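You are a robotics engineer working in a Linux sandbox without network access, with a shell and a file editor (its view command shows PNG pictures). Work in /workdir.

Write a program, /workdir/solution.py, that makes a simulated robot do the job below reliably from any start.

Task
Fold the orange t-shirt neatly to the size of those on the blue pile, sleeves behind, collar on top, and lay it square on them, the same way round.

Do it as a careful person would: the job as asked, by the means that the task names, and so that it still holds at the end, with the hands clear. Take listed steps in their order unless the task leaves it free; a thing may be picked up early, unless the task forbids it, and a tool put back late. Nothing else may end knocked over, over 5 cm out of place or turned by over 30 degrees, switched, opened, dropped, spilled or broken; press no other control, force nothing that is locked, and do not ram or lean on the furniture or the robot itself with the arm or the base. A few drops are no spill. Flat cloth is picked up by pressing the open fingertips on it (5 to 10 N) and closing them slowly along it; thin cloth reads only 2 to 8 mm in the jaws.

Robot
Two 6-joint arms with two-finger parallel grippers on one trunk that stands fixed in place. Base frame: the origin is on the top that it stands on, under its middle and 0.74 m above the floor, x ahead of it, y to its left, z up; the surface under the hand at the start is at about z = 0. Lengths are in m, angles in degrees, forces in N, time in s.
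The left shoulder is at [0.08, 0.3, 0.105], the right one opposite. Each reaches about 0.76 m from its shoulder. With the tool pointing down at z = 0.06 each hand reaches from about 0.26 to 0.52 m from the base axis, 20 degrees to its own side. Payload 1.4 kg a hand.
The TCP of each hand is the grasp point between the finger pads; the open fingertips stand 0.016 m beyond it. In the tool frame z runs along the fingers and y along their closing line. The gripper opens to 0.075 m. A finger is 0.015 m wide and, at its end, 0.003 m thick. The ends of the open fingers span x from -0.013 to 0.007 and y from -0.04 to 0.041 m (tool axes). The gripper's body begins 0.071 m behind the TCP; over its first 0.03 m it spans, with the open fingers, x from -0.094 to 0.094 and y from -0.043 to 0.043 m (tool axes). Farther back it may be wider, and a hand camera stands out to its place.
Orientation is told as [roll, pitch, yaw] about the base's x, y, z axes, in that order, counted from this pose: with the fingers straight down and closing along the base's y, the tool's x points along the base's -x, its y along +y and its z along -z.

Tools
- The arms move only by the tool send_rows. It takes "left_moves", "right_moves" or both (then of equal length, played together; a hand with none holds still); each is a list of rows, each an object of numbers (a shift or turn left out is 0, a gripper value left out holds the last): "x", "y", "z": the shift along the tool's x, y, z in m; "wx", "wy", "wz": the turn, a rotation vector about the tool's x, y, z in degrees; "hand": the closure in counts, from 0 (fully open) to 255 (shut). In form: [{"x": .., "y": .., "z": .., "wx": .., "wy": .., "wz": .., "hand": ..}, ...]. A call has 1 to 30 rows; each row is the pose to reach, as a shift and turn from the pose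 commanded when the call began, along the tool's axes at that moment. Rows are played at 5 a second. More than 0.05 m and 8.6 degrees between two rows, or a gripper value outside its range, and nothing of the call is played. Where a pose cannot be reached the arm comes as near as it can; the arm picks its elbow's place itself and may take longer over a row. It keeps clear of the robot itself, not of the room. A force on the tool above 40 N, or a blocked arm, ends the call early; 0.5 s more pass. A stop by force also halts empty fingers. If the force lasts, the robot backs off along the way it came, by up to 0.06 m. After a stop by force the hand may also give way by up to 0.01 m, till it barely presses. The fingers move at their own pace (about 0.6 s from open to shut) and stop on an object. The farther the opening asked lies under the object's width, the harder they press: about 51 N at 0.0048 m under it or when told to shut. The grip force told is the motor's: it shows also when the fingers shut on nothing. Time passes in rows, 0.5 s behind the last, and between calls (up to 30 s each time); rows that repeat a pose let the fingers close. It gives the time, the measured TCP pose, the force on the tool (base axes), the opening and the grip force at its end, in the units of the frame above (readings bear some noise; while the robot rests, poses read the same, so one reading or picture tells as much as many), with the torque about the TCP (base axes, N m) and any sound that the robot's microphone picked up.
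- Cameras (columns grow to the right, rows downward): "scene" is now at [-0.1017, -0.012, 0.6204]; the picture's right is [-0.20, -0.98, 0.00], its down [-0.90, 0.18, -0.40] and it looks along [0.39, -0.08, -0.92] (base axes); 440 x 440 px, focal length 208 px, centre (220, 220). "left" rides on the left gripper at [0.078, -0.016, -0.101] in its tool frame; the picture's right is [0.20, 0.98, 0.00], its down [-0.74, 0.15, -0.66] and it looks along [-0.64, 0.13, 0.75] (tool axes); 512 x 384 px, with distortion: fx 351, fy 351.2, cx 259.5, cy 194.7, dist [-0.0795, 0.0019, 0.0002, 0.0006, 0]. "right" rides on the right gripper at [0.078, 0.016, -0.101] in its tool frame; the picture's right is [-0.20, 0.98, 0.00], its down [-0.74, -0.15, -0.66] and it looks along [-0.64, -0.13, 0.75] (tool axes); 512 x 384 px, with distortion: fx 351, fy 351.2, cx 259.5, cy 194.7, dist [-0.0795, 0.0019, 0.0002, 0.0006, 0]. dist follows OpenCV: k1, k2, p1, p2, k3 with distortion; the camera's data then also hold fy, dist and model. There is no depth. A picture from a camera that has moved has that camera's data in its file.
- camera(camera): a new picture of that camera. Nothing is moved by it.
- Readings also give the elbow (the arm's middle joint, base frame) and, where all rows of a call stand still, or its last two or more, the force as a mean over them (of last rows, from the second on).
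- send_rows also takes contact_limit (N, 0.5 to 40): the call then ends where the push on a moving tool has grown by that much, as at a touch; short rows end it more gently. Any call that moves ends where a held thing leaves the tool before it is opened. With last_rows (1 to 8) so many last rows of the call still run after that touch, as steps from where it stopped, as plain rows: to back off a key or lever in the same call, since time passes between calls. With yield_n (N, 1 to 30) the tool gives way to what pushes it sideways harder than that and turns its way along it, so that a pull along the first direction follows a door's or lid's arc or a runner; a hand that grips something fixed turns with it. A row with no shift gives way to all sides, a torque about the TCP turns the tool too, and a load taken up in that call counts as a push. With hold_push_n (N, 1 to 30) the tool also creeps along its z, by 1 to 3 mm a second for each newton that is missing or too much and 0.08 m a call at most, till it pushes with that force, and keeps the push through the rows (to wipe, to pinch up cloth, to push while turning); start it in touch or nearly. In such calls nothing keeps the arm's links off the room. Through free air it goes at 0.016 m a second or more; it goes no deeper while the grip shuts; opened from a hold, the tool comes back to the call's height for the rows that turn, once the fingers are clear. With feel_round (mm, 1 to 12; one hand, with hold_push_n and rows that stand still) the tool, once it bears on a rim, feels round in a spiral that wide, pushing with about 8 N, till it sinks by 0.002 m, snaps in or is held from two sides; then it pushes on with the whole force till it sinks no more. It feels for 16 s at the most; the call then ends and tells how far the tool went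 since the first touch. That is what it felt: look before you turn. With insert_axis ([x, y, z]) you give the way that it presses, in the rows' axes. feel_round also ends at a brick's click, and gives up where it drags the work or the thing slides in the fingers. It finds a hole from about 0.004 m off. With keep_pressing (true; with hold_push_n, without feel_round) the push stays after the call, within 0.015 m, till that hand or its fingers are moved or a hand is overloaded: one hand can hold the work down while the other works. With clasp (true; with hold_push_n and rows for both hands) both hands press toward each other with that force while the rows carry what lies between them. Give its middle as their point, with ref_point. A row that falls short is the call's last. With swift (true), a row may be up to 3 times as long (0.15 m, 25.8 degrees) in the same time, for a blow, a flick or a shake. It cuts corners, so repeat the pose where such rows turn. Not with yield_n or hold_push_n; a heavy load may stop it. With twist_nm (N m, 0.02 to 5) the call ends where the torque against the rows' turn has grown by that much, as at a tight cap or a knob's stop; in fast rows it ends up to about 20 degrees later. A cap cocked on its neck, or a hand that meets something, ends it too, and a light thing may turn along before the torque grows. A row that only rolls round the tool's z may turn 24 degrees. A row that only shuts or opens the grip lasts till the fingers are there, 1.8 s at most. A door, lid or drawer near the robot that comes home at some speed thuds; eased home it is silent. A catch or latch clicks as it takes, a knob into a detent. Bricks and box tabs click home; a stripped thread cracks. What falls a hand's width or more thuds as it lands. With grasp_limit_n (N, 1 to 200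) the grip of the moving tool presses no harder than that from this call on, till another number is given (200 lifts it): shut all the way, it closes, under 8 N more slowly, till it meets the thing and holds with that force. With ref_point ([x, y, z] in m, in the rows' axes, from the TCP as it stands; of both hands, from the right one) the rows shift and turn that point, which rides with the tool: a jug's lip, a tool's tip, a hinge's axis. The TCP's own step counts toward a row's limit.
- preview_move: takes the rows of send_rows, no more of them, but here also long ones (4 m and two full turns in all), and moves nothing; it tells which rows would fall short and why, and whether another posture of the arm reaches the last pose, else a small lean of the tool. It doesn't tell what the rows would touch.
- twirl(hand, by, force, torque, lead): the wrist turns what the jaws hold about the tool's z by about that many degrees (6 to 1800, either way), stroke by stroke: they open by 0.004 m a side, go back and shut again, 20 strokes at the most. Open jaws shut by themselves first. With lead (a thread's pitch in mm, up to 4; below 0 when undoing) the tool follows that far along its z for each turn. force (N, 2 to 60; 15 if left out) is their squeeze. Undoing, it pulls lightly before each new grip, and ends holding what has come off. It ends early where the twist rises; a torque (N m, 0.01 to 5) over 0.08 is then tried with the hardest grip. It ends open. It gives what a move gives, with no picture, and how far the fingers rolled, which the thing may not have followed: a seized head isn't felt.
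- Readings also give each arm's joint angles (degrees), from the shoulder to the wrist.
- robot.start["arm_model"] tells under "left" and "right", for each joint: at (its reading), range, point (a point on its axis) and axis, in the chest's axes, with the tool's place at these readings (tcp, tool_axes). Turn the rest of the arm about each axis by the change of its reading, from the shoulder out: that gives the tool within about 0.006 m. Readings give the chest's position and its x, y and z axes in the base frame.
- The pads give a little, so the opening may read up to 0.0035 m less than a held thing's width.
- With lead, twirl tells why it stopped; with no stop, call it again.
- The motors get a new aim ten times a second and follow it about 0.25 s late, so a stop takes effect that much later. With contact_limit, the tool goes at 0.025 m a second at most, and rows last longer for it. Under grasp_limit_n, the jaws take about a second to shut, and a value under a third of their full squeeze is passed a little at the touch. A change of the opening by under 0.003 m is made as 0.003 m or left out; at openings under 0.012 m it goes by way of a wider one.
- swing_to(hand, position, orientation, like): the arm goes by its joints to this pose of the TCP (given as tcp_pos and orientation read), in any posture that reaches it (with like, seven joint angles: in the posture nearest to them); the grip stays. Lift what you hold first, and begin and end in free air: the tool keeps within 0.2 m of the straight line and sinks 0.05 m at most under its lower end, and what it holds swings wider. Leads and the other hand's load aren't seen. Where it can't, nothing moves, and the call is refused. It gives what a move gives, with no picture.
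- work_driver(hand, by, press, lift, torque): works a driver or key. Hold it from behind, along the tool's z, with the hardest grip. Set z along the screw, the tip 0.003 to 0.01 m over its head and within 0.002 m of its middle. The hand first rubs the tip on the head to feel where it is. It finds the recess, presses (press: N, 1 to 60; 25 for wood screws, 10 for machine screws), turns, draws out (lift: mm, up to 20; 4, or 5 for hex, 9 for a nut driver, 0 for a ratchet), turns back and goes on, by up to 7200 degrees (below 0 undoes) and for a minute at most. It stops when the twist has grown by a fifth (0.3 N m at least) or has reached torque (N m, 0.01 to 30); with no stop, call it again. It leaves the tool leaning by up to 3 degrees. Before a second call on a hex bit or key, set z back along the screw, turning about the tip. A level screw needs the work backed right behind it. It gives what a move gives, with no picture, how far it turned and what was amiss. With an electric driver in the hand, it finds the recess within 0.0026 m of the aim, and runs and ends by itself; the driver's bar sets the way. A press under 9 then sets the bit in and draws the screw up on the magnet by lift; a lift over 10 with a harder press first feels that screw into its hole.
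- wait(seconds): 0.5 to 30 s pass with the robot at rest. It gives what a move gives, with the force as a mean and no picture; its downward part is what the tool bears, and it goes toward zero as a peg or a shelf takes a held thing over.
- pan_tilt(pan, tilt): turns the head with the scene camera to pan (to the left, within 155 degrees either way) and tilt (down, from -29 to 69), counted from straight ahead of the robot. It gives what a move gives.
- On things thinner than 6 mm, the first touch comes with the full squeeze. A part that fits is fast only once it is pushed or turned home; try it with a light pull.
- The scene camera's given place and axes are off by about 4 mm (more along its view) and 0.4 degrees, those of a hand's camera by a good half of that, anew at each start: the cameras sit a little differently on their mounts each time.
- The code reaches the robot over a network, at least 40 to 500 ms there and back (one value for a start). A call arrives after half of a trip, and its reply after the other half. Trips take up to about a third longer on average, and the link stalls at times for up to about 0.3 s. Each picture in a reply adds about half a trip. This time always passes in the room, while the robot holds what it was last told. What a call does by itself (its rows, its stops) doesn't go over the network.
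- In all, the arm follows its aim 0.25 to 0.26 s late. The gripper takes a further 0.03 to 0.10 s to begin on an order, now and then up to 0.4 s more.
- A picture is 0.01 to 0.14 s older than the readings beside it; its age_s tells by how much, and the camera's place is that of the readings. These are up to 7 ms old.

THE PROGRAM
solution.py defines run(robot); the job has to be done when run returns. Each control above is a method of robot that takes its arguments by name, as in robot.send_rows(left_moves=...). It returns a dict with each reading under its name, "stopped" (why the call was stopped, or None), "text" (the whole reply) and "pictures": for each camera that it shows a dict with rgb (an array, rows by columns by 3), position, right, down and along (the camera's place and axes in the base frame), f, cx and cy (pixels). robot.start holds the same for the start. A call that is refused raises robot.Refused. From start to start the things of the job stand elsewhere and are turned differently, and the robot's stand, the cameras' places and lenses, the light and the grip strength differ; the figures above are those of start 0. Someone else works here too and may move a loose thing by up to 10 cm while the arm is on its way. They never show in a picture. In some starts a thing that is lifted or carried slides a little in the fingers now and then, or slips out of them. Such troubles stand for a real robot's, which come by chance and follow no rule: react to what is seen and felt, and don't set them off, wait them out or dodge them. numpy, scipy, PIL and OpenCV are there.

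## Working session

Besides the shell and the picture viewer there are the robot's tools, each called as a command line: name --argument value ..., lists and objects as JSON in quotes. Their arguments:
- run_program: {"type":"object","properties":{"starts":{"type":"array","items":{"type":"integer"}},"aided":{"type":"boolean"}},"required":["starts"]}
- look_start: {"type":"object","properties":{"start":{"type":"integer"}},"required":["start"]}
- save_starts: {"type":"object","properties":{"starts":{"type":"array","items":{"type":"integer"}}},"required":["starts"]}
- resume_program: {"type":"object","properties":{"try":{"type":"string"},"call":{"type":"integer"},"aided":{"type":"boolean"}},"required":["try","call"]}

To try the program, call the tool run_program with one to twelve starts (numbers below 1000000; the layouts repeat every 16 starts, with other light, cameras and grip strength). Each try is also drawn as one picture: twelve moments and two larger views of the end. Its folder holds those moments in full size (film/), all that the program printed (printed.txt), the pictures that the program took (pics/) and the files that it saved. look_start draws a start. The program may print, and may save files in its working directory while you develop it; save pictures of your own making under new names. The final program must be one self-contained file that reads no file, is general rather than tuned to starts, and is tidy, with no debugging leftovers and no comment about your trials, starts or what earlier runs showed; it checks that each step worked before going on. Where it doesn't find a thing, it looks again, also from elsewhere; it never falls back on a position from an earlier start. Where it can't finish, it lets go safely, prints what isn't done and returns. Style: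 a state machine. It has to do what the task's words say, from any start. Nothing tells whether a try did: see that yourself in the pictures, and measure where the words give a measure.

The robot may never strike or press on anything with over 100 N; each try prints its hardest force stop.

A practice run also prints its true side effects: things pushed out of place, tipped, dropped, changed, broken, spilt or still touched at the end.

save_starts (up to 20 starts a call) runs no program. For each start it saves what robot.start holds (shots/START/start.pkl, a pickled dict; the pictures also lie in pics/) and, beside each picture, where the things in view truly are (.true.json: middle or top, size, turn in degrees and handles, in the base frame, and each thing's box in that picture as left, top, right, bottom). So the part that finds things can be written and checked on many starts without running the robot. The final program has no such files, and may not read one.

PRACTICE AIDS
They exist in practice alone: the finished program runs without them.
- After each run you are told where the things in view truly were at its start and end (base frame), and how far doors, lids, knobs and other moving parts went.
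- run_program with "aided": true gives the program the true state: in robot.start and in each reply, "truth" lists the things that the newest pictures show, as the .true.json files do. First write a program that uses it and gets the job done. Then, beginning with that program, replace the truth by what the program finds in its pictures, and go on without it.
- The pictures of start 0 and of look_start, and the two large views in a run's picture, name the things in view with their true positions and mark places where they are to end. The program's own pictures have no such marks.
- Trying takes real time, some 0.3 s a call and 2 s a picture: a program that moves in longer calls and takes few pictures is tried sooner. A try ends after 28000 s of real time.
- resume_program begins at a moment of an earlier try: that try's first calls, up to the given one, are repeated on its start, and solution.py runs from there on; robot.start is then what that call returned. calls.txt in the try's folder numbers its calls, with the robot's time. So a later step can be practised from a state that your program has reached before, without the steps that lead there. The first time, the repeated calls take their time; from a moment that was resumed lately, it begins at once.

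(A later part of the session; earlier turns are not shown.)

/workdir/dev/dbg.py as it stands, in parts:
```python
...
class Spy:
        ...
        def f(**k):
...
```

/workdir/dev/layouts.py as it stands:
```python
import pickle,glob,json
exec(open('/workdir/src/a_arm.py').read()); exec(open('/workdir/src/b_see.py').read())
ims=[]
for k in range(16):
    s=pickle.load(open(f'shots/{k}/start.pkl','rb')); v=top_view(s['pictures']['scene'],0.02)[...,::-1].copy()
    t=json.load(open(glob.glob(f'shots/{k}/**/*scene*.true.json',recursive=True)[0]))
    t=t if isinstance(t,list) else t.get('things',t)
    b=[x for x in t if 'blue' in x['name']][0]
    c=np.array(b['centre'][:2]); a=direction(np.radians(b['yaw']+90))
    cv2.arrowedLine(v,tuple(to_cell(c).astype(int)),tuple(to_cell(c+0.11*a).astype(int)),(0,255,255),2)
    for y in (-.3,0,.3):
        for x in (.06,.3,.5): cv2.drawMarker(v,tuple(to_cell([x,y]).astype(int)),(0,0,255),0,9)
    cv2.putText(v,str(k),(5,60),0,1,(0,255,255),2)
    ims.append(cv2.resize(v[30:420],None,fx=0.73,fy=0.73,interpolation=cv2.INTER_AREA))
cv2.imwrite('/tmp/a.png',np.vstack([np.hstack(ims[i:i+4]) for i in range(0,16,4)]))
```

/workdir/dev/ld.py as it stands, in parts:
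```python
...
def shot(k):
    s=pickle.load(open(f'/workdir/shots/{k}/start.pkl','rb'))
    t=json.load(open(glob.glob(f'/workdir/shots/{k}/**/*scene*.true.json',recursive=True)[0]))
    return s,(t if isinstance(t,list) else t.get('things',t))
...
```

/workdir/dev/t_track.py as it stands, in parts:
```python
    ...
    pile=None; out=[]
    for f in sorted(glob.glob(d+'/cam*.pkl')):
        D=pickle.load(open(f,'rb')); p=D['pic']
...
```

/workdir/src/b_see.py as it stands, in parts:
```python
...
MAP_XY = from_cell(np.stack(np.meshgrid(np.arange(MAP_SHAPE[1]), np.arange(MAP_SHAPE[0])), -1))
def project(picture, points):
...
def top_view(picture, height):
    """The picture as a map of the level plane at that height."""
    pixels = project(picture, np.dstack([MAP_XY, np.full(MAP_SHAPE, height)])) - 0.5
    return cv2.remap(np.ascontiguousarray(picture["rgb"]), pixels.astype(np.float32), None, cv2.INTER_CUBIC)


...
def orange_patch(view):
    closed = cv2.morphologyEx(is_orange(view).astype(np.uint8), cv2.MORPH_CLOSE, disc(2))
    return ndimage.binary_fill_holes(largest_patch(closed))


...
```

```bash
cd /workdir; cat dev/dry.py; cat dev/fake.py; cat dev/ld.py dev/mk.sh dev/cap.py; cat dev/zoom.py
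```

```text
# dry run with an ideal shirt: checks that every planned move is within reach.  args layout:hold
import sys,os
sys.path.insert(0,'/workdir/dev')
from fake import Fake
exec(open('/workdir/dev/ld.py').read()); exec(open('/workdir/dev/dbg.py').read())
TIME_CAP=130; MOST_TROUBLES=2
sighted=lambda h,s,spot,*a:spot
real_lay=Held.lay_down; real_fold=fold_over; real_top=top_view; real_track=track_pile; real_go=let_go; real_draw=Tow.draw; real_lower=Tow.lower; real_init=Job.__init__
W={}
def draw(P,up):
    v=np.full(MAP_SHAPE+(3,),170,np.uint8); v[filled(W['job'].table.pile.corners())]=(40,80,160); v[filled(P)]=(200,90,40)
    if up is not None: v[filled(up)]=(230,230,230)
    return v
def init(self,r): real_init(self,r); W['job']=self
Job.__init__=init
top_view=lambda p,h: W['view'] if 'view' in W else real_top(p,h)
track_pile=lambda p,pile,top: pile
PRINT=np.array([[-.02,.12],[.02,.12],[.02,.15],[-.02,.15]])
def lay(self,l,d):
    real_lay(self,l,d); J=W['job']; st=sys._getframe(1).f_code.co_name
    O=SHIRT_OUTLINE
    if st in('spread','put_down'): hold=HANDLES[list(HOLDS[W['h']])]
    elif st=='turn_over': hold=HANDLES[list(J.take.hold)]
    else: hold=J.planner.fold_hold; O=O.copy(); O[:,0]=J.planner.first_side*np.minimum(O[:,0]*J.planner.first_side,0.095)
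    P,up=as_held(hold,O); W['view']=draw(l.place(P),l.place(as_held(hold,PRINT)[0]) if up else None); W['l']=l
def taut(self,station,step):
    if len(self.sides)==2:
        self.span=W.get('span',0.42) if step>0.03 else self.span+0.01; self.go([station])
Held.pull_taut=taut; Held.lay_down=lay
def fold(h,i,r):
    real_fold(h,i,r); J=W['job']
    if len(r)==2: O=SHIRT_OUTLINE.copy(); O[:,0]=O[:,0].clip(-.0925,.0925); W['view']=draw(W['l'].place(as_held(J.planner.fold_hold,O)[0]),None)
fold_over=fold
def show(p): W['p']=p; W['view']=draw(p.corners(),Oblong(p.point(0.03,0),p.axis,0.04,0.04).corners())
def go(h,sides,gap=0.028):
    if gap>0.03: a=-W['job'].down; show(Oblong((h.tip('left')+h.tip('right'))[:2]/2+0.0675*a,a,0.225,0.19))
    real_go(h,sides,gap)
let_go=go
def tdraw(self,t,a):
    W.setdefault('trail',[]).append((t,a)); W.setdefault('p0',W['p']); real_draw(self,t,a); show(self.expected(W['p']))
def tlower(self,s,z): real_lower(self,s,z); show(self.expected(W['p']))
Tow.draw=tdraw; Tow.lower=tlower
real_cc=choose_crossing
def choose_crossing(h,p,s): W['strip']=s; return real_cc(h,p,s)
def one(a):
    st,h=(a.split(':')+['0'])[:2]; W.clear(); W["span"]=[0.25,0.34,0.45,0.5][(int(st)+int(h))%4]; W['h']=int(h)
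    d=f'/tmp/fk_start{st}_{h}'; os.makedirs(d,exist_ok=True); os.chdir(d); os.system('rm -f *.jpg *.pkl')
    f=Fake(int(st)); t0=time.process_time(); out=sys.stdout; sys.stdout=open(os.devnull,'w'); run(f); sys.stdout=out
    L=open('log.txt').read().split('\n')
    print(a,'clock',round(f.r['clock']),'cpu %.0f'%(time.process_time()-t0),' '.join(g.split('_')[1] for g in sorted(glob.glob('t*.jpg')) if 'watch' not in g).replace('.jpg',''),'|',L[-2].split()[-1],'|',' '.join(' '.join(l.split()[2:]) for l in L if ' crossing' in l or ' tow ' in l),*{'\n     '+' '.join(l.split()[2:]) for l in L if 'TROUBLE' in l or 'Error' in l},flush=True)
    im=np.full(MAP_SHAPE+(3,),60,np.uint8); T=W['job'].table
    poly(im,[[0,T.edge['left']],[T.far,T.edge['left']],[T.far,-T.edge['right']],[0,-T.edge['right']]],(120,120,120))
    for o in ROBOT_FEET: poly(im,o.corners(),(200,200,200))
    poly(im,T.pile.corners(),(255,100,0))
    if 'strip' in W: poly(im,W['strip'].corners(),(0,255,255))
    if 'p0' in W:
        poly(im,W['p0'].corners(),(0,140,255))
        for t,an in W['trail']:
            H=t+TOW_BAR*direction(an); poly(im,t,(0,255,0),False); poly(im,H,(0,0,255),False)
            for k in range(0,len(t),3): poly(im,[t[k],H[k]],(150,150,150),False)
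    im=cv2.resize(im[60:410,60:540],None,fx=0.9,fy=0.9,interpolation=cv2.INTER_AREA); label(im,a); return im
if __name__=='__main__':
    import multiprocessing as mp
    with mp.Pool(min(os.cpu_count(),8)) as p: grid(p.map(one,sys.argv[1:],1),4)
# dry run of solution.py against a robot that only follows rows and replays one picture
import sys,os,pickle,numpy as np,runpy
from scipy.spatial.transform import Rotation as Rot
class Fake:
    class Refused(Exception): pass
    def __init__(s,st,pics=None):
        s.start=pickle.load(open(f'/workdir/shots/{st}/start.pkl','rb')); s.r={k:v for k,v in s.start.items() if k!='pictures'}; s.r['text']=''; s.pics=pics
    def pan_tilt(s,**k): return dict(s.r)
    def wait(s,**k): return dict(s.r)
    def swing_to(s,hand,position,orientation): s.r[hand+'_tcp_pos']=position; s.r[hand+'_orientation']=orientation; return dict(s.r)
    def camera(s,camera):
        if s.pics and camera=='scene':
            d=pickle.load(open(s.pics.pop(0) if len(s.pics)>1 else s.pics[0],'rb')); return {'pictures':{camera:d['pic']},'truth':d['truth'],'stopped':None}
        return {'pictures':{camera:s.start['pictures'][camera]},'stopped':None}
    def send_rows(s,swift=False,**k):
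        R0=np.diag([-1.,1,-1]); sc=3 if swift else 1
        for h in ('left','right'):
            rows=k.get(h+'_moves')
            if not rows: continue
            assert len(rows)<=30
            lp=np.zeros(3); lr=Rot.identity()
            for r in rows:
                p=np.array([r[a] for a in 'xyz']); w=Rot.from_rotvec([r['w'+a] for a in 'xyz'],degrees=True)
                assert np.linalg.norm(p-lp)<=0.05*sc and np.degrees((w*lr.inv()).magnitude())<=8.6*sc,(p-lp,np.degrees((w*lr.inv()).magnitude()))
                lp,lr=p,w
            R=Rot.from_euler('xyz',s.r[h+'_orientation'],degrees=True).as_matrix()@R0
            s.r[h+'_tcp_pos']=list((np.array(s.r[h+'_tcp_pos'])+R@lp).round(5)); s.r[h+'_orientation']=list(Rot.from_matrix(R@lr.as_matrix()@R0).as_euler('xyz',degrees=True))
            s.r[h+'_tcp_pos']=[float(v) for v in s.r[h+'_tcp_pos']]
            s.r[h+'_gripper_width']=max(0.003,0.075*(1-rows[-1]['hand']/255)); s.r[h+'_grip_force']=50; n=len(rows)
        s.r['clock']+=0.2*n+0.7
        return dict(s.r)
if __name__=='__main__':
    for st in sys.argv[1:]:
        os.makedirs(f'/tmp/fk_start{st}',exist_ok=True); os.chdir(f'/tmp/fk_start{st}')
        f=Fake(int(st)); runpy.run_path('/workdir/solution.py')['run'](f); print(st,'clock',round(f.r['clock']))
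import pickle,glob,json,sys,time
for f in sorted(glob.glob('/workdir/src/*.py')): exec(compile(open(f).read(),f,'exec'))
def shot(k):
    s=pickle.load(open(f'/workdir/shots/{k}/start.pkl','rb'))
    t=json.load(open(glob.glob(f'/workdir/shots/{k}/**/*scene*.true.json',recursive=True)[0]))
    return s,(t if isinstance(t,list) else t.get('things',t))
def grid(ims,cols,out='/tmp/a.png'):
    ims=list(ims); ims+=[ims[0]*0]*(-len(ims)%cols)
    cv2.imwrite(out,np.vstack([np.hstack(ims[i:i+cols]) for i in range(0,len(ims),cols)]))
def label(im,t,y=12):
    cv2.putText(im,t,(2,y),0,0.42,(0,0,0),3); cv2.putText(im,t,(2,y),0,0.42,(0,255,255),1)
def poly(im,P,c=(255,255,255),closed=True): cv2.polylines(im,[(to_cell(np.array(P)[:,:2])*8).round().astype(np.int32)],closed,c,1,cv2.LINE_AA,3)
#!/bin/bash
cd /workdir; cat src/*.py dev/dbg.py "$@" > solution.py; python3 -c "import ast;ast.parse(open('solution.py').read())"; date
TIME_CAP=290
import sys,pickle
exec(open('/workdir/src/a_arm.py').read()); exec(open('/workdir/src/b_see.py').read())
def zoom(f,X=(0.05,0.6),Y=(-0.35,0.35),res=0.0008,z=0.004,grid=True):
    d=pickle.load(open(f,'rb')); p=d['pic']
    xs=np.arange(X[1],X[0],-res); ys=np.arange(Y[1],Y[0],-res)
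    P=np.stack([*np.meshgrid(xs,ys,indexing='ij'),np.full((len(xs),len(ys)),z)],-1)
    im=cv2.remap(np.ascontiguousarray(p['rgb']),(project(p,P)-0.5).astype('f'),None,cv2.INTER_CUBIC)[...,::-1].copy()
    px=lambda q:(int((Y[1]-q[1])/res),int((X[1]-q[0])/res))
    if grid:
      for x in np.arange(-0.1,0.8,0.1):
        for y in np.arange(-0.5,0.6,0.1):
            cv2.drawMarker(im,px((x,y)),(0,0,0),cv2.MARKER_CROSS,7,1)
            if abs(y-np.floor(Y[1]*10-.3)/10)<.01 or abs(x-np.floor(X[1]*10-.3)/10)<.01: cv2.putText(im,'%.1f,%.1f'%(x,y),px((x,y)),0,0.4,(0,0,0),1)
    for t in d['truth'] or []:
        if 'own_corners' in t:
            for q,c in zip(t['own_corners']+[t['neck']],[(0,255,0)]*2+[(255,255,0)]*2+[(255,0,255)]): cv2.circle(im,px(q),3,c,-1)
    return im
if __name__=='__main__':
    ims=[zoom(f) for f in sys.argv[1:]]
    if len(ims)%2 and len(ims)>1: ims.append(ims[0]*0)
    cv2.imwrite('/tmp/a.png',np.vstack([np.hstack(ims[i:i+2]) for i in range(0,len(ims),2)]))
```

```bash
cd /workdir; python3 dev/layouts.py; cp /tmp/a.png /tmp/a1.png; python3 - <<'E'
exec(open('/workdir/dev/ld.py').read())
for k in range(16):
    s,t=shot(k); b=[x for x in t if 'blue' in x['name']][0]
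    print(k,np.round(b['centre'][:2],3),'collar dir',round((b['yaw']+90+180)%360-180))
print(json.dumps(t)[:2500])
E
ls runs/082_start49 runs/082_start49/film | head -60
```

```text
0 [0.266 0.238] collar dir 30
1 [ 0.404 -0.183] collar dir 171
2 [ 0.365 -0.209] collar dir 168
3 [ 0.352 -0.151] collar dir 171
4 [0.247 0.321] collar dir 2
5 [ 0.315 -0.233] collar dir 157
6 [ 0.347 -0.284] collar dir 156
7 [ 0.353 -0.303] collar dir -175
8 [ 0.226 -0.108] collar dir -161
9 [ 0.326 -0.16 ] collar dir 171
10 [ 0.309 -0.168] collar dir 177
11 [0.587 0.073] collar dir -105
12 [0.261 0.311] collar dir -5
13 [ 0.277 -0.289] collar dir -161
14 [0.263 0.251] collar dir 6
15 [ 0.286 -0.184] collar dir 179
[{"name": "orange t-shirt", "centre": [0.281, 0.118, 0.028], "corners": [[0.36, 0.028, 0.013], [0.313, 0.226, 0.011], [0.173, 0.184, 0.008], [0.262, 0.021, 0.038]], "top_z": 0.073, "own_corners": [[0.341, 0.092, 0.002], [0.326, 0.182, 0.002], [0.299, 0.213, 0.001], [0.313, 0.031, 0.001]], "lies_open": 0.21, "neck": [0.185, 0.153, 0.002], "box": [196, 215, 264, 273]}, {"name": "folded blue t-shirt", "centre": [0.286, -0.184, 0.031], "size": [0.189, 0.229, 0.021], "yaw": 89.0, "tilt": 0, "foot_top_z": [0.021, 0.042], "box": [291, 232, 362, 309]}, {"name": "folded blue t-shirt", "centre": [0.276, -0.186, 0.01], "size": [0.189, 0.229, 0.021], "yaw": 87.0, "tilt": 0, "foot_top_z": [-0.002, 0.022], "box": [290, 285, 359, 314]}]
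runs/082_start49:
calls.txt
cam005.pkl
cam016.pkl
cam019.pkl
cam020.pkl
cam032.pkl
cam035.pkl
cam036.pkl
cam045.pkl
cam048.pkl
cam049.pkl
cam060.pkl
cam063.pkl
cam064.pkl
cam076.pkl
cam079.pkl
cam080.pkl
cam090.pkl
cam093.pkl
cam094.pkl
cam104.pkl
cam107.pkl
cam108.pkl
cam122.pkl
cam125.pkl
cam126.pkl
cam132.pkl
cam135.pkl
cam136.pkl
cam140.pkl
cam141.pkl
cam147.pkl
cam152.pkl
cam155.pkl
cam160.pkl
cam162.pkl
cam164.pkl
cam166.pkl
cam170.pkl
film
film.png
log.txt
pics
printed.txt
solution.py
t005_spre_0.26U.jpg
t016_spre_0.40D.jpg
t032_spre_0.59D.jpg
t045_spre_0.60D.jpg
t060_turn54_0.92U.jpg
t076_turn23_0.89D.jpg
t090_turn30_1.00U.jpg
t104_fold_1.08U.jpg
t122_second_0.81.jpg
t132_strip.jpg
t147_crossed.jpg
t152_packet.jpg
t160_watch.jpg
t162_watch.jpg
```

View /tmp/a1.png

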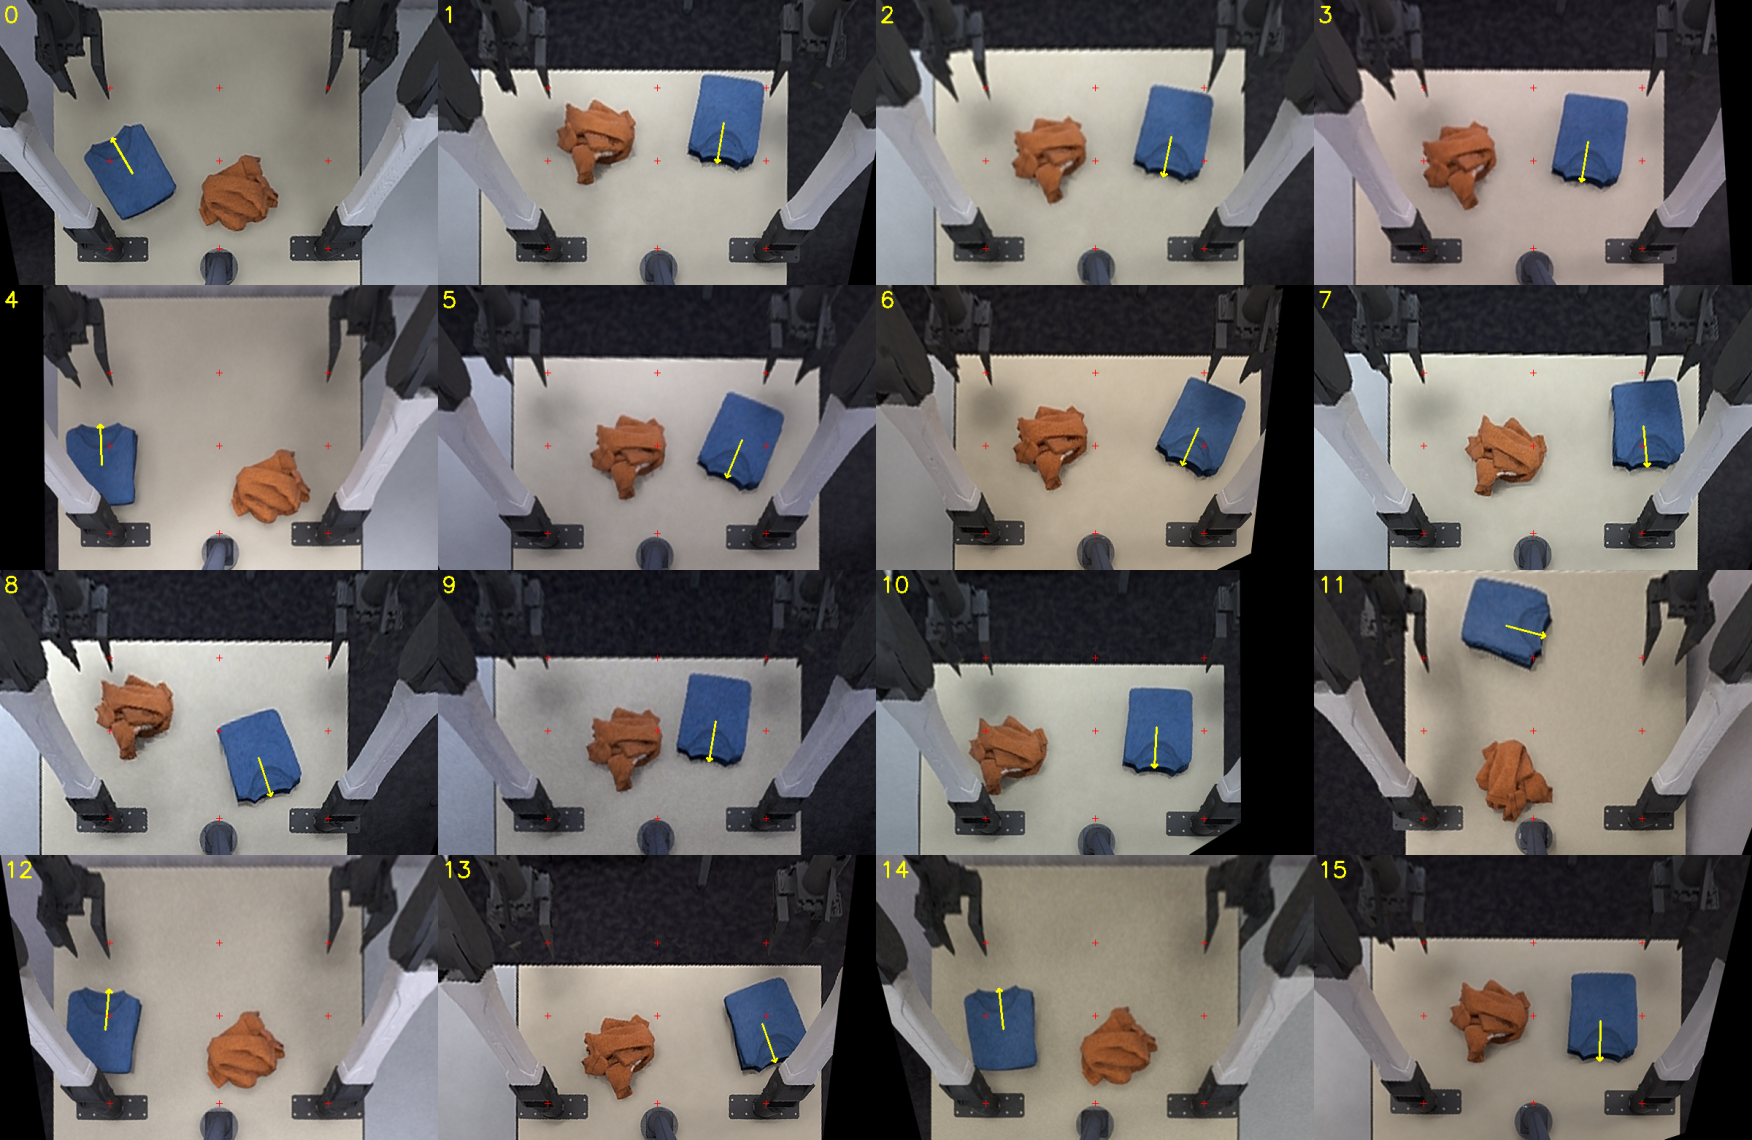

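```bash
cd /workdir; ls runs/082_start49/film runs/081_start33 runs/080_start33 | tr '\n' ' '; python3 - <<'E'
import cv2,numpy as np
ims=[]
for r in ('082_start49','082_start51','080_start33','081_start33'):
    im=cv2.imread(f'/workdir/runs/{r}/film.png'); print(im.shape); h=im.shape[0]
    ims.append(im)
w=min(i.shape[1] for i in ims)
out=[cv2.resize(i[int(i.shape[0]*0.55):],(880,int(880*i.shape[0]*0.45/i.shape[1]))) for i in ims]
h=min(o.shape[0] for o in out)
cv2.imwrite('/tmp/a.png',np.vstack([np.hstack([o[:h] for o in out[:2]]),np.hstack([o[:h] for o in out[2:]])]))
E
```

```text
runs/080_start33: calls.txt cam004.pkl cam007.pkl cam011.pkl cam013.pkl cam015.pkl cam017.pkl cam020.pkl cam022.pkl film film.png log.txt pics printed.txt solution.py t020_packet.jpg  runs/081_start33: calls.txt cam004.pkl cam007.pkl cam011.pkl cam013.pkl cam015.pkl cam017.pkl cam020.pkl cam022.pkl film film.png log.txt pics printed.txt solution.py t020_packet.jpg  runs/082_start49/film: 00_0s.png 01_36s.png 02_59s.png 03_80s.png 04_105s.png 05_132s.png 06_168s.png 07_208s.png 08_240s.png 09_283s.png 10_317s.png 11_333s.png (1000, 1280, 3)
(1000, 1280, 3)
(1000, 1280, 3)
(1000, 1280, 3)
```

View /tmp/a.png

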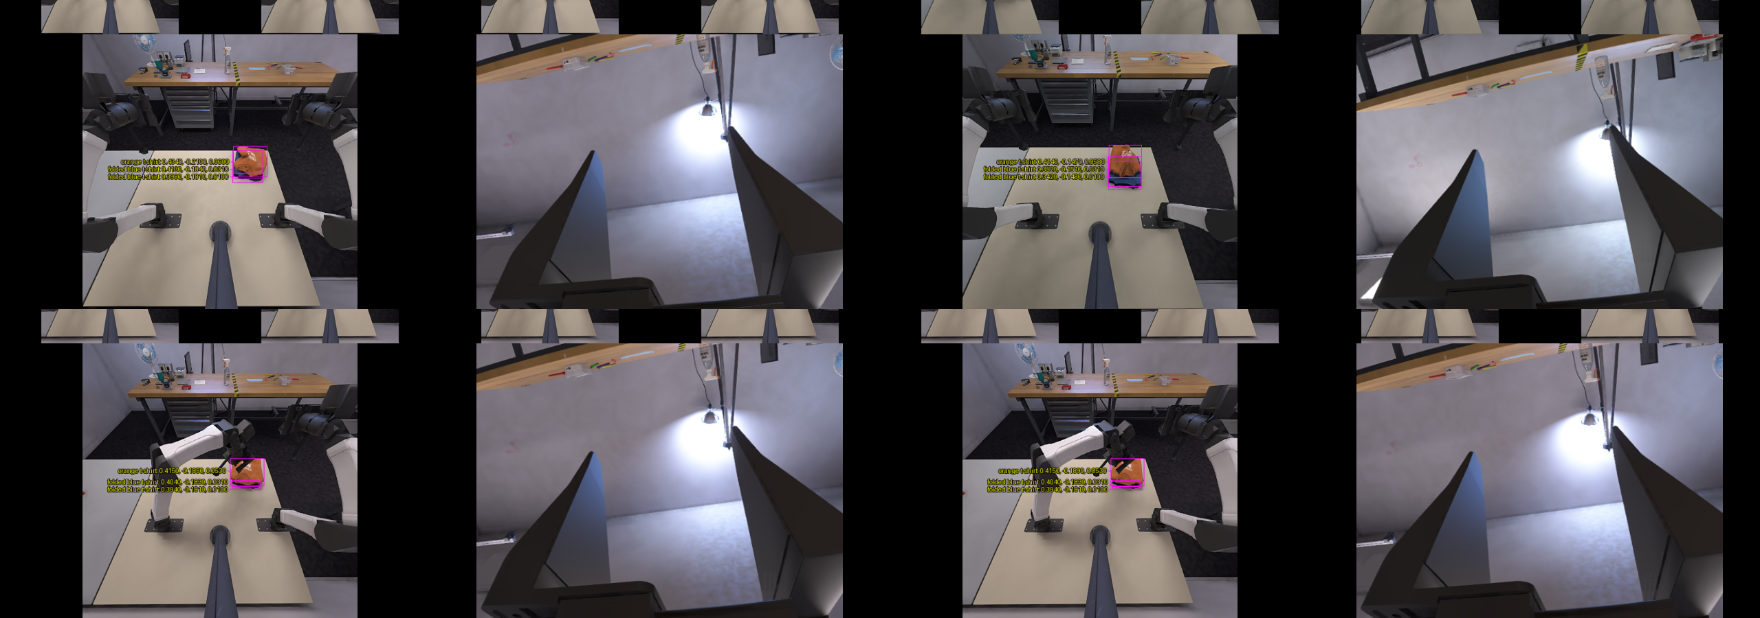

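```bash
cd /workdir; cat > dev/pz.py <<'E'
# pz.py W z run:start:cam:cam... : zoom on the orange thing at height z (hand cameras shown whole)
import sys,pickle,glob
exec(open('/workdir/src/a_arm.py').read()); exec(open('/workdir/src/b_see.py').read())
W=int(sys.argv[1]); z=float(sys.argv[2]); ims=[]
for a in sys.argv[3:]:
    r,s,*ns=a.split(':'); D=glob.glob(f'/workdir/runs/{r}_*start{s}')[0]
    if not ns: ns=[f[-7:-4] for f in sorted(glob.glob(D+'/cam*.pkl'))]
    for n in ns:
        d=pickle.load(open(f'{D}/cam{int(n):03d}.pkl','rb')); p=d['pic']
        if 'dist' in p: im=cv2.resize(np.ascontiguousarray(p['rgb'][::-1,::-1,::-1]),(W,W*3//4),interpolation=cv2.INTER_AREA); im=np.pad(im,((0,W-im.shape[0]),(0,0),(0,0)))
        else:
            m=MAP_XY[orange_patch(top_view(p,z))]; c=(m.min(0)+m.max(0))/2; h=max(0.17,np.ptp(m,axis=0).max()/2+0.03); k=np.linspace(h,-h,W)
            P=np.stack([*np.meshgrid(c[0]+k,c[1]+k,indexing='ij'),np.full((W,W),z)],-1)
            im=cv2.remap(np.ascontiguousarray(p['rgb']),(project(p,P)-0.5).astype('f'),None,cv2.INTER_CUBIC)[...,::-1].copy()
            px=lambda q:(int((c[1]+h-q[1])/2/h*W),int((c[0]+h-q[0])/2/h*W))
            for t in d['truth'] or []:
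                if 'own_corners' in t:
                    for q,col in zip(t['own_corners']+[t['neck']],[(0,255,0)]*2+[(255,255,0)]*2+[(255,0,255)]): cv2.circle(im,px(q),2,col,-1)
                    for q in t['corners']: cv2.drawMarker(im,px(q),(0,0,255),0,7)
                    cv2.putText(im,'top %.3f'%t['top_z'],(2,W-4),0,0.45,(0,255,255),1)
        t=f'{r} s{s} {int(n)}'; cv2.putText(im,t,(2,12),0,0.45,(0,0,0),3); cv2.putText(im,t,(2,12),0,0.45,(0,255,255),1); ims.append(im)
c=min(len(ims),1780//W); ims+=[ims[0]*0]*(-len(ims)%c)
cv2.imwrite('/tmp/a.png',np.vstack([np.hstack(ims[i:i+c]) for i in range(0,len(ims),c)]))
E
python3 dev/pz.py 350 0.055 081:33:4:11:13:15:17:20:22 080:33:20:22 082:49:170 082:51:162:169:173:175:179; grep -h TRUE runs/08[01]*/log.txt | cut -c1-200
```

```text
#4 t222 TRUE mid [0.283 0.228] head -115 size 0.212 x 0.186 tail [0.309 0.283] neck [0.354 0.326] top 0.033 [([0.404, -0.183], 81.0)]
#11 t243 TRUE mid [ 0.332 -0.184] head -39 size 0.192 x 0.174 tail [ 0.292 -0.152] neck [ 0.278 -0.104] top 0.121 [([0.404, -0.183], 81.0)]
#13 t246 TRUE mid [ 0.394 -0.189] head -16 size 0.187 x 0.185 tail [ 0.348 -0.175] neck [ 0.294 -0.137] top 0.125 [([0.394, -0.181], 78.0)]
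#15 t247 TRUE mid [ 0.401 -0.187] head -14 size 0.198 x 0.183 tail [ 0.349 -0.174] neck [ 0.294 -0.137] top 0.098 [([0.394, -0.181], 78.0)]
#17 t249 TRUE mid [ 0.408 -0.186] head -11 size 0.201 x 0.184 tail [ 0.354 -0.175] neck [ 0.298 -0.141] top 0.091 [([0.404, -0.183], 81.0)]
#20 t254 TRUE mid [ 0.411 -0.186] head -11 size 0.206 x 0.186 tail [ 0.354 -0.175] neck [ 0.298 -0.141] top 0.082 [([0.404, -0.183], 81.0)]
#4 t222 TRUE mid [0.283 0.228] head -115 size 0.212 x 0.186 tail [0.309 0.283] neck [0.354 0.326] top 0.033 [([0.404, -0.183], 81.0)]
#11 t241 TRUE mid [ 0.328 -0.183] head -47 size 0.199 x 0.170 tail [ 0.291 -0.143] neck [ 0.283 -0.093] top 0.122 [([0.404, -0.183], 81.0)]
#13 t244 TRUE mid [ 0.397 -0.192] head -15 size 0.193 x 0.178 tail [ 0.347 -0.178] neck [ 0.296 -0.14 ] top 0.127 [([0.404, -0.183], 81.0)]
#15 t246 TRUE mid [ 0.402 -0.19 ] head -13 size 0.201 x 0.179 tail [ 0.348 -0.177] neck [ 0.297 -0.141] top 0.101 [([0.404, -0.183], 81.0)]
#17 t247 TRUE mid [ 0.408 -0.19 ] head -11 size 0.205 x 0.181 tail [ 0.352 -0.179] neck [ 0.297 -0.144] top 0.093 [([0.404, -0.183], 81.0)]
#20 t252 TRUE mid [ 0.41 -0.19] head -11 size 0.209 x 0.184 tail [ 0.352 -0.179] neck [ 0.297 -0.144] top 0.081 [([0.404, -0.183], 81.0)]
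```

View /tmp/a.png

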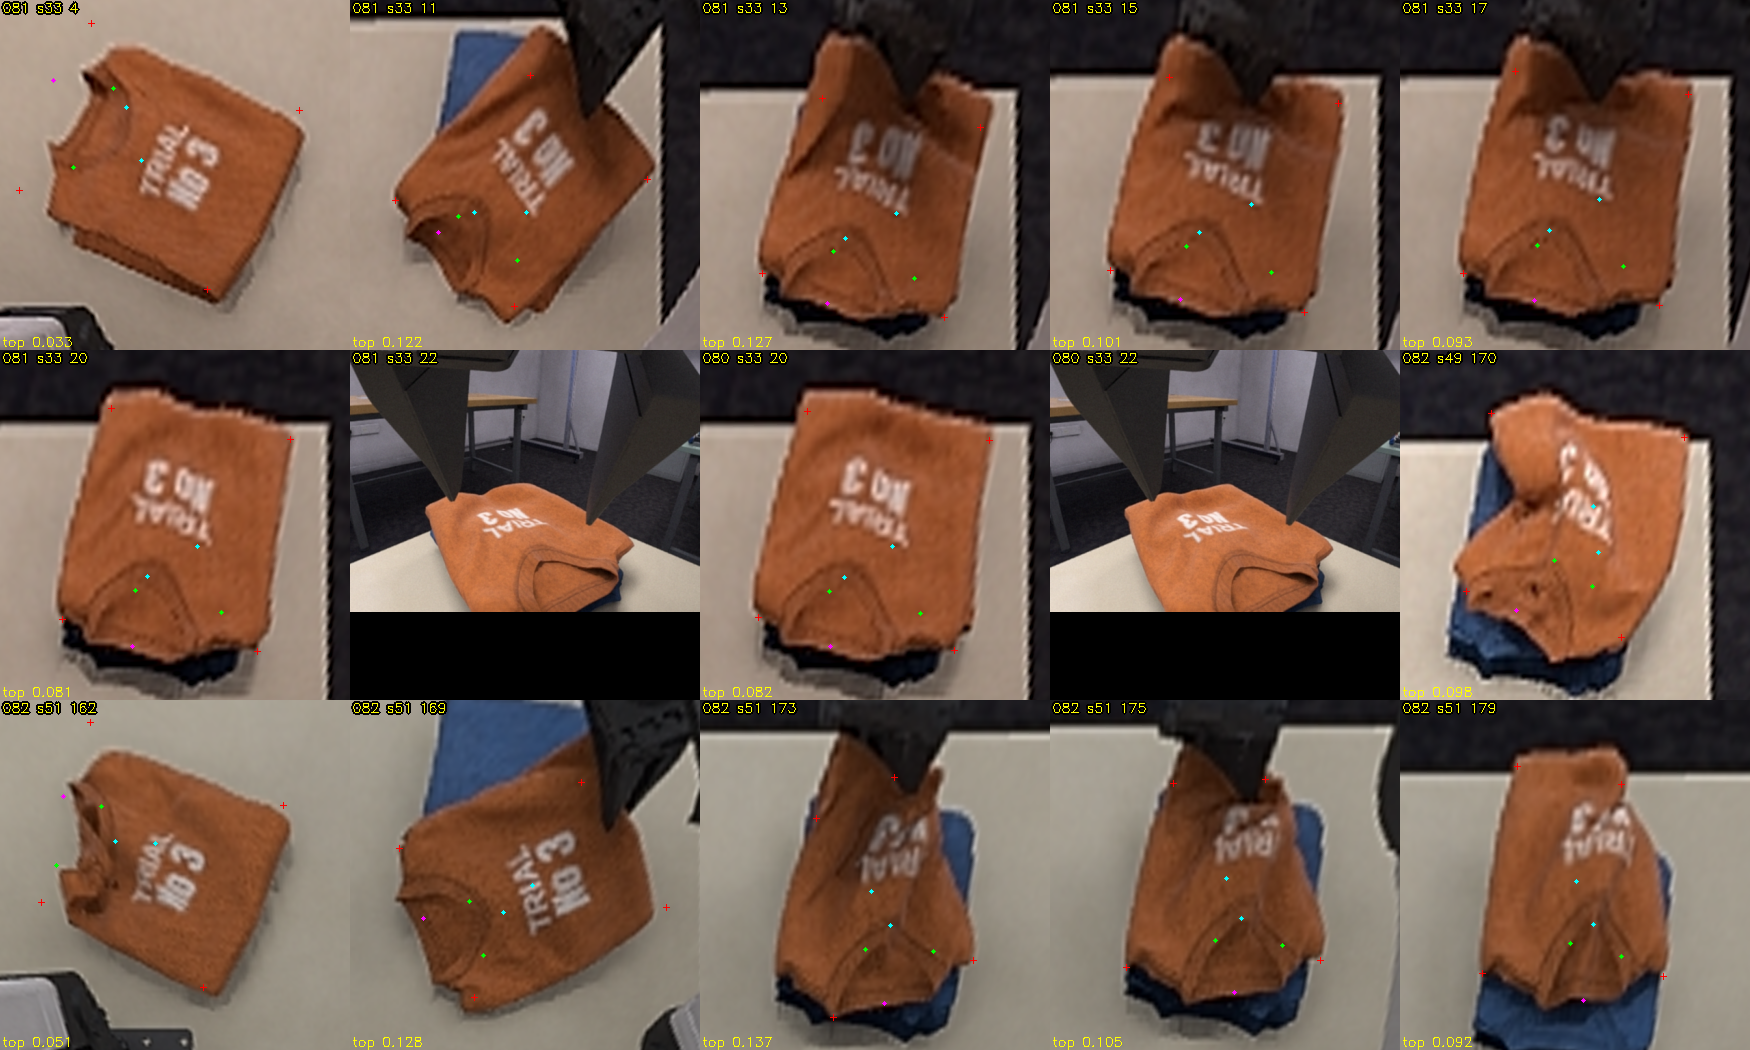

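```bash
cd /workdir; for r in $(ls runs | grep -E '^0(2[0-9]|3[0-9]|4[0-9]|5[0-7]|59|6[0-6]|69|7[0-2]|7[4-9])_'); do f=$(for e in dev/exp*.py dev/e[0-9].py; do if [ "$(tail -n 6 $e | md5sum)" = "$(tail -n 6 runs/$r/solution.py | md5sum)" ]; then basename $e; fi; done | head -1); echo "$r $f $(ls runs/$r | grep -c cam) $(grep -m1 -h 'resum\|repeated' runs/$r/calls.txt | cut -c1-60)"; done | column -c 200; for e in dev/exp{18,19,20,21,22,23,24,25,26,27,28,29,30,31,32}.py dev/e[1-6].py; do echo "$e: $(grep -m2 -h '#' $e | tr '\n' ' ' | cut -c1-150)"; done
```

```text
dev/exp18.py: 
dev/exp19.py: 
dev/exp20.py: 
dev/exp21.py: 
dev/exp22.py: 
dev/exp23.py: 
dev/exp24.py:         # keep the jaws' sense 
dev/exp25.py: 
dev/exp26.py: 
dev/exp27.py: 
dev/exp28.py: 
dev/exp29.py: 
dev/exp30.py: 
dev/exp31.py: 
dev/exp32.py: 
dev/e1.py: 
dev/e2.py: 
dev/e3.py: 
dev/e4.py: 
dev/e5.py: 
dev/e6.py: bash: column: command not found
```

```bash
cd /workdir; python3 - <<'E'
import glob,pickle,os
exec(open('/workdir/src/a_arm.py').read()); exec(open('/workdir/src/b_see.py').read())
ims=[]
for d in sorted(glob.glob('runs/0*')):
    n=int(d[5:8])
    if n<22 or n in (58,67,68,73,82): continue
    fs=sorted(glob.glob(d+'/cam*.pkl'))[::-1]
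    for f in fs:
        try: p=pickle.load(open(f,'rb'))['pic']
        except Exception: continue
        if 'dist' not in p:
            v=top_view(p,0.03)[110:370,80:520,::-1]; v=cv2.resize(v,(220,130),interpolation=cv2.INTER_AREA).copy(); cv2.putText(v,d[5:],(2,12),0,0.4,(0,255,255),1); ims.append(v); break
ims+=[ims[0]*0]*(-len(ims)%8)
cv2.imwrite('/tmp/a.png',np.vstack([np.hstack(ims[i:i+8]) for i in range(0,len(ims),8)]))
E
```

```text
(no output)
```

View /tmp/a.png

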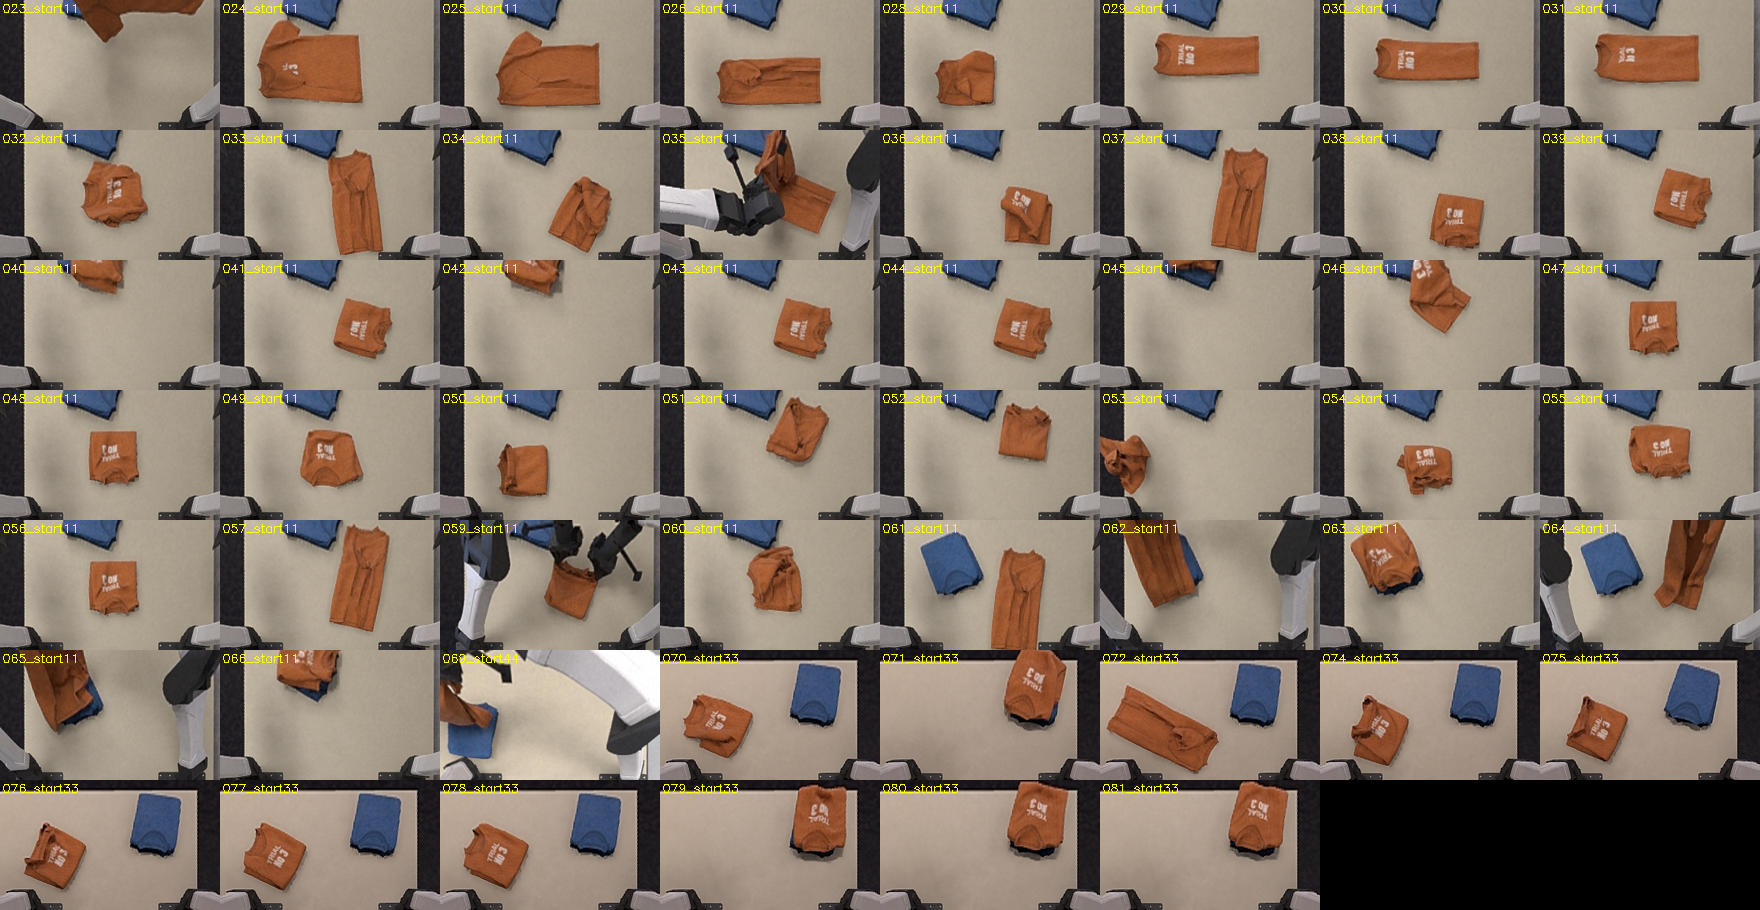

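```bash
cd /workdir; python3 dev/pz.py 220 0.04 040:11 042:11 045:11 049:11 054:11 055:11 2>&1 | tail -3; for r in 045 049 055; do echo "== $r"; awk '/^def run/{p=1;buf=""} p{buf=buf"\n"$0} END{print buf}' runs/${r}_start11/solution.py | cut -c1-210; done
```

```text
== 045

def run(robot):
    robot,H=resync(robot)
    try:
        pile=H.table.pile; v=look(H,0.015)
        c,a,L,W=rect_of(v,pile.axis) if 'fk' not in os.getcwd() else (A([0.32,-0.13]),direction(4.4),0.21,0.195)
        robot.note(c,np.degrees(heading(a)),L,W)
        P=Oblong(c,a,L,W); corner=P.point(HOLD[0]*L/2,HOLD[1]*W/2); d=unit(corner-c)
        held=corner-d*0.04
        F=choose2(H,{'left':(held+d*0.02,-d)},slack=10,lean=np.radians(12))['left']
        pinch5(H,{'left':(held,-d,F)},op=0.055,z=-0.004,cams=False)
        end=pile.point(HOLD[0]*pile.length/2,HOLD[1]*pile.width/2); e=unit(end-pile.centre)
        T=2*pile.centre-end; D=np.linalg.norm(end-T)-0.02; robot.note('D',D)
        G=turned([0,0,1],heading(e)-heading(d))@F
        def go(pts): H.follow({'left':[(at(T+e*s,z),G,None) for s,z in pts]},step=0.03)
        H.follow({'left':[(at(held+d*0.0,0.12),F,None),(at(held-d*0.03,D+0.07),F,None)]},step=0.03)
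        go([(-0.02,D+0.075)]); robot.wait(seconds=1.0)
        robot.camera(camera="scene")
        go([(0.0,D+0.055),(0.05,D+0.03),(0.5*D+0.02,0.5*D+0.075)])
        robot.camera(camera="scene")
        go([(D-0.015,0.095),(D,0.06)])
        robot.camera(camera='left')
        let_go(H,['left'],0.025)
        park(H); look(H); peek(H,'right',A([0.58,0.07,0.05]),dist=0.33,elev=40); park(H); peek(H,'left',A([0.58,0.07,0.05]),dist=0.33,elev=50)
    except Exception as e:
        robot.note('EXC',traceback.format_exc()); print('EXC',e)
== 049

def run(robot):
    robot,H=resync(robot)
    try:
        v=look(H,0.015)
        c,a,L,W=rect_of(v,A([-1,0.])) if 'fk' not in os.getcwd() else (A([0.32,0.]),direction(3.14),0.21,0.195)
        robot.note(c,np.degrees(heading(a)),L,W)
        d=-a; sg={'left':1,'right':-1}; off=W/2-0.03
        held={s:c+d*(L/2-0.04)+left_of(d)*sg[s]*off for s in SIDES}
        inw={s:-rot2(np.radians(15)*sg[s])@d for s in SIDES}
        F=choose2(H,{s:(held[s]-inw[s]*0.025,inw[s]) for s in SIDES},slack=10,lean=np.radians(8))
        pinch5(H,{s:(held[s],inw[s],F[s]) for s in SIDES},op=0.055,z=-0.004,cams=True)
        T=A([0.2,0.]); e=A([1.,0]); D=0.195
        def go(pts): H.follow({s:[(at(T+e*q+left_of(e)*sg[s]*(off+0.006),z-0.042),F[s],None) for q,z in pts] for s in SIDES},step=0.03)
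        H.follow({s:[(at(held[s],0.1),None,None),(at(held[s]-d*0.02,D+0.05),None,None)] for s in SIDES},step=0.03)
        robot.camera(camera="scene")
        go([(-0.02,D+0.085),(-0.02,D+0.085)]); robot.camera(camera="scene"); robot.camera(camera='left')
        go([(0.0,D+0.06),(0.05,D+0.035),(0.5*D+0.03,0.5*D+0.07),(D-0.01,0.085),(D,0.06)])
        let_go(H,SIDES,0.025)
        park(H); look(H); peek(H,'right',A([0.3,0.0,0.02]),dist=0.3,elev=40)
    except Exception as e:
        robot.note('EXC',traceback.format_exc()); print('EXC',e)
== 055

def run(robot):
    robot,H=resync(robot)
    try:
        v=look(H,0.006)
        c,a,L,W=rect_of(v,A([1,0.])) if 'fk' not in os.getcwd() else (A([0.26,-0.11]),direction(-0.1),0.425,0.19)
        l=left_of(a); robot.note(c,a,L,W)
        top=c+a*L/2; sg={'left':1,'right':-1}
        P={s:top-a*0.06+l*sg[s]*0.07 for s in SIDES}
        F=choose2(H,{s:(P[s]+a*0.012,-a) for s in SIDES},slack=20,lean=np.radians(5))
        real=pinch6(H,{s:(P[s],-a,F[s]) for s in SIDES},orange_patch(v),0.005,op=0.05,z=-0.005)
        H.follow({s:[(at(real[s]+a*d,z),None,None) for d,z in ((0,0.06),(-0.03,0.17),(-0.1,0.3))] for s in SIDES},step=0.035)
        def go(pts,**k): H.follow({s:[(A([x,-0.06+sg[s]*0.074,z]),turned([0,-1,0],np.radians(p))@F[s],None) for x,z,p in pts] for s in SIDES},**k)
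        go([(0.3,0.43,30),(0.27,0.43,30),(0.27,0.43,30)],step=0.035)
        robot.camera(camera='scene');robot.camera(camera='left')
        go([(0.28,0.395,30),(0.31,0.37,30),(0.38,0.29,20),(0.48,0.2,20)],step=0.035)
        robot.camera(camera='scene')
        go([(0.42,0.17,10),(0.32,0.08,0),(0.28,0.025,0)],step=0.035)
        let_go(H,SIDES,0.025)
        park(H); look(H); peek(H,'left',A([0.38,-0.06,0.02]),dist=0.3,elev=35)
    except Exception as e:
        robot.note('EXC',traceback.format_exc()); print('EXC',e)
```

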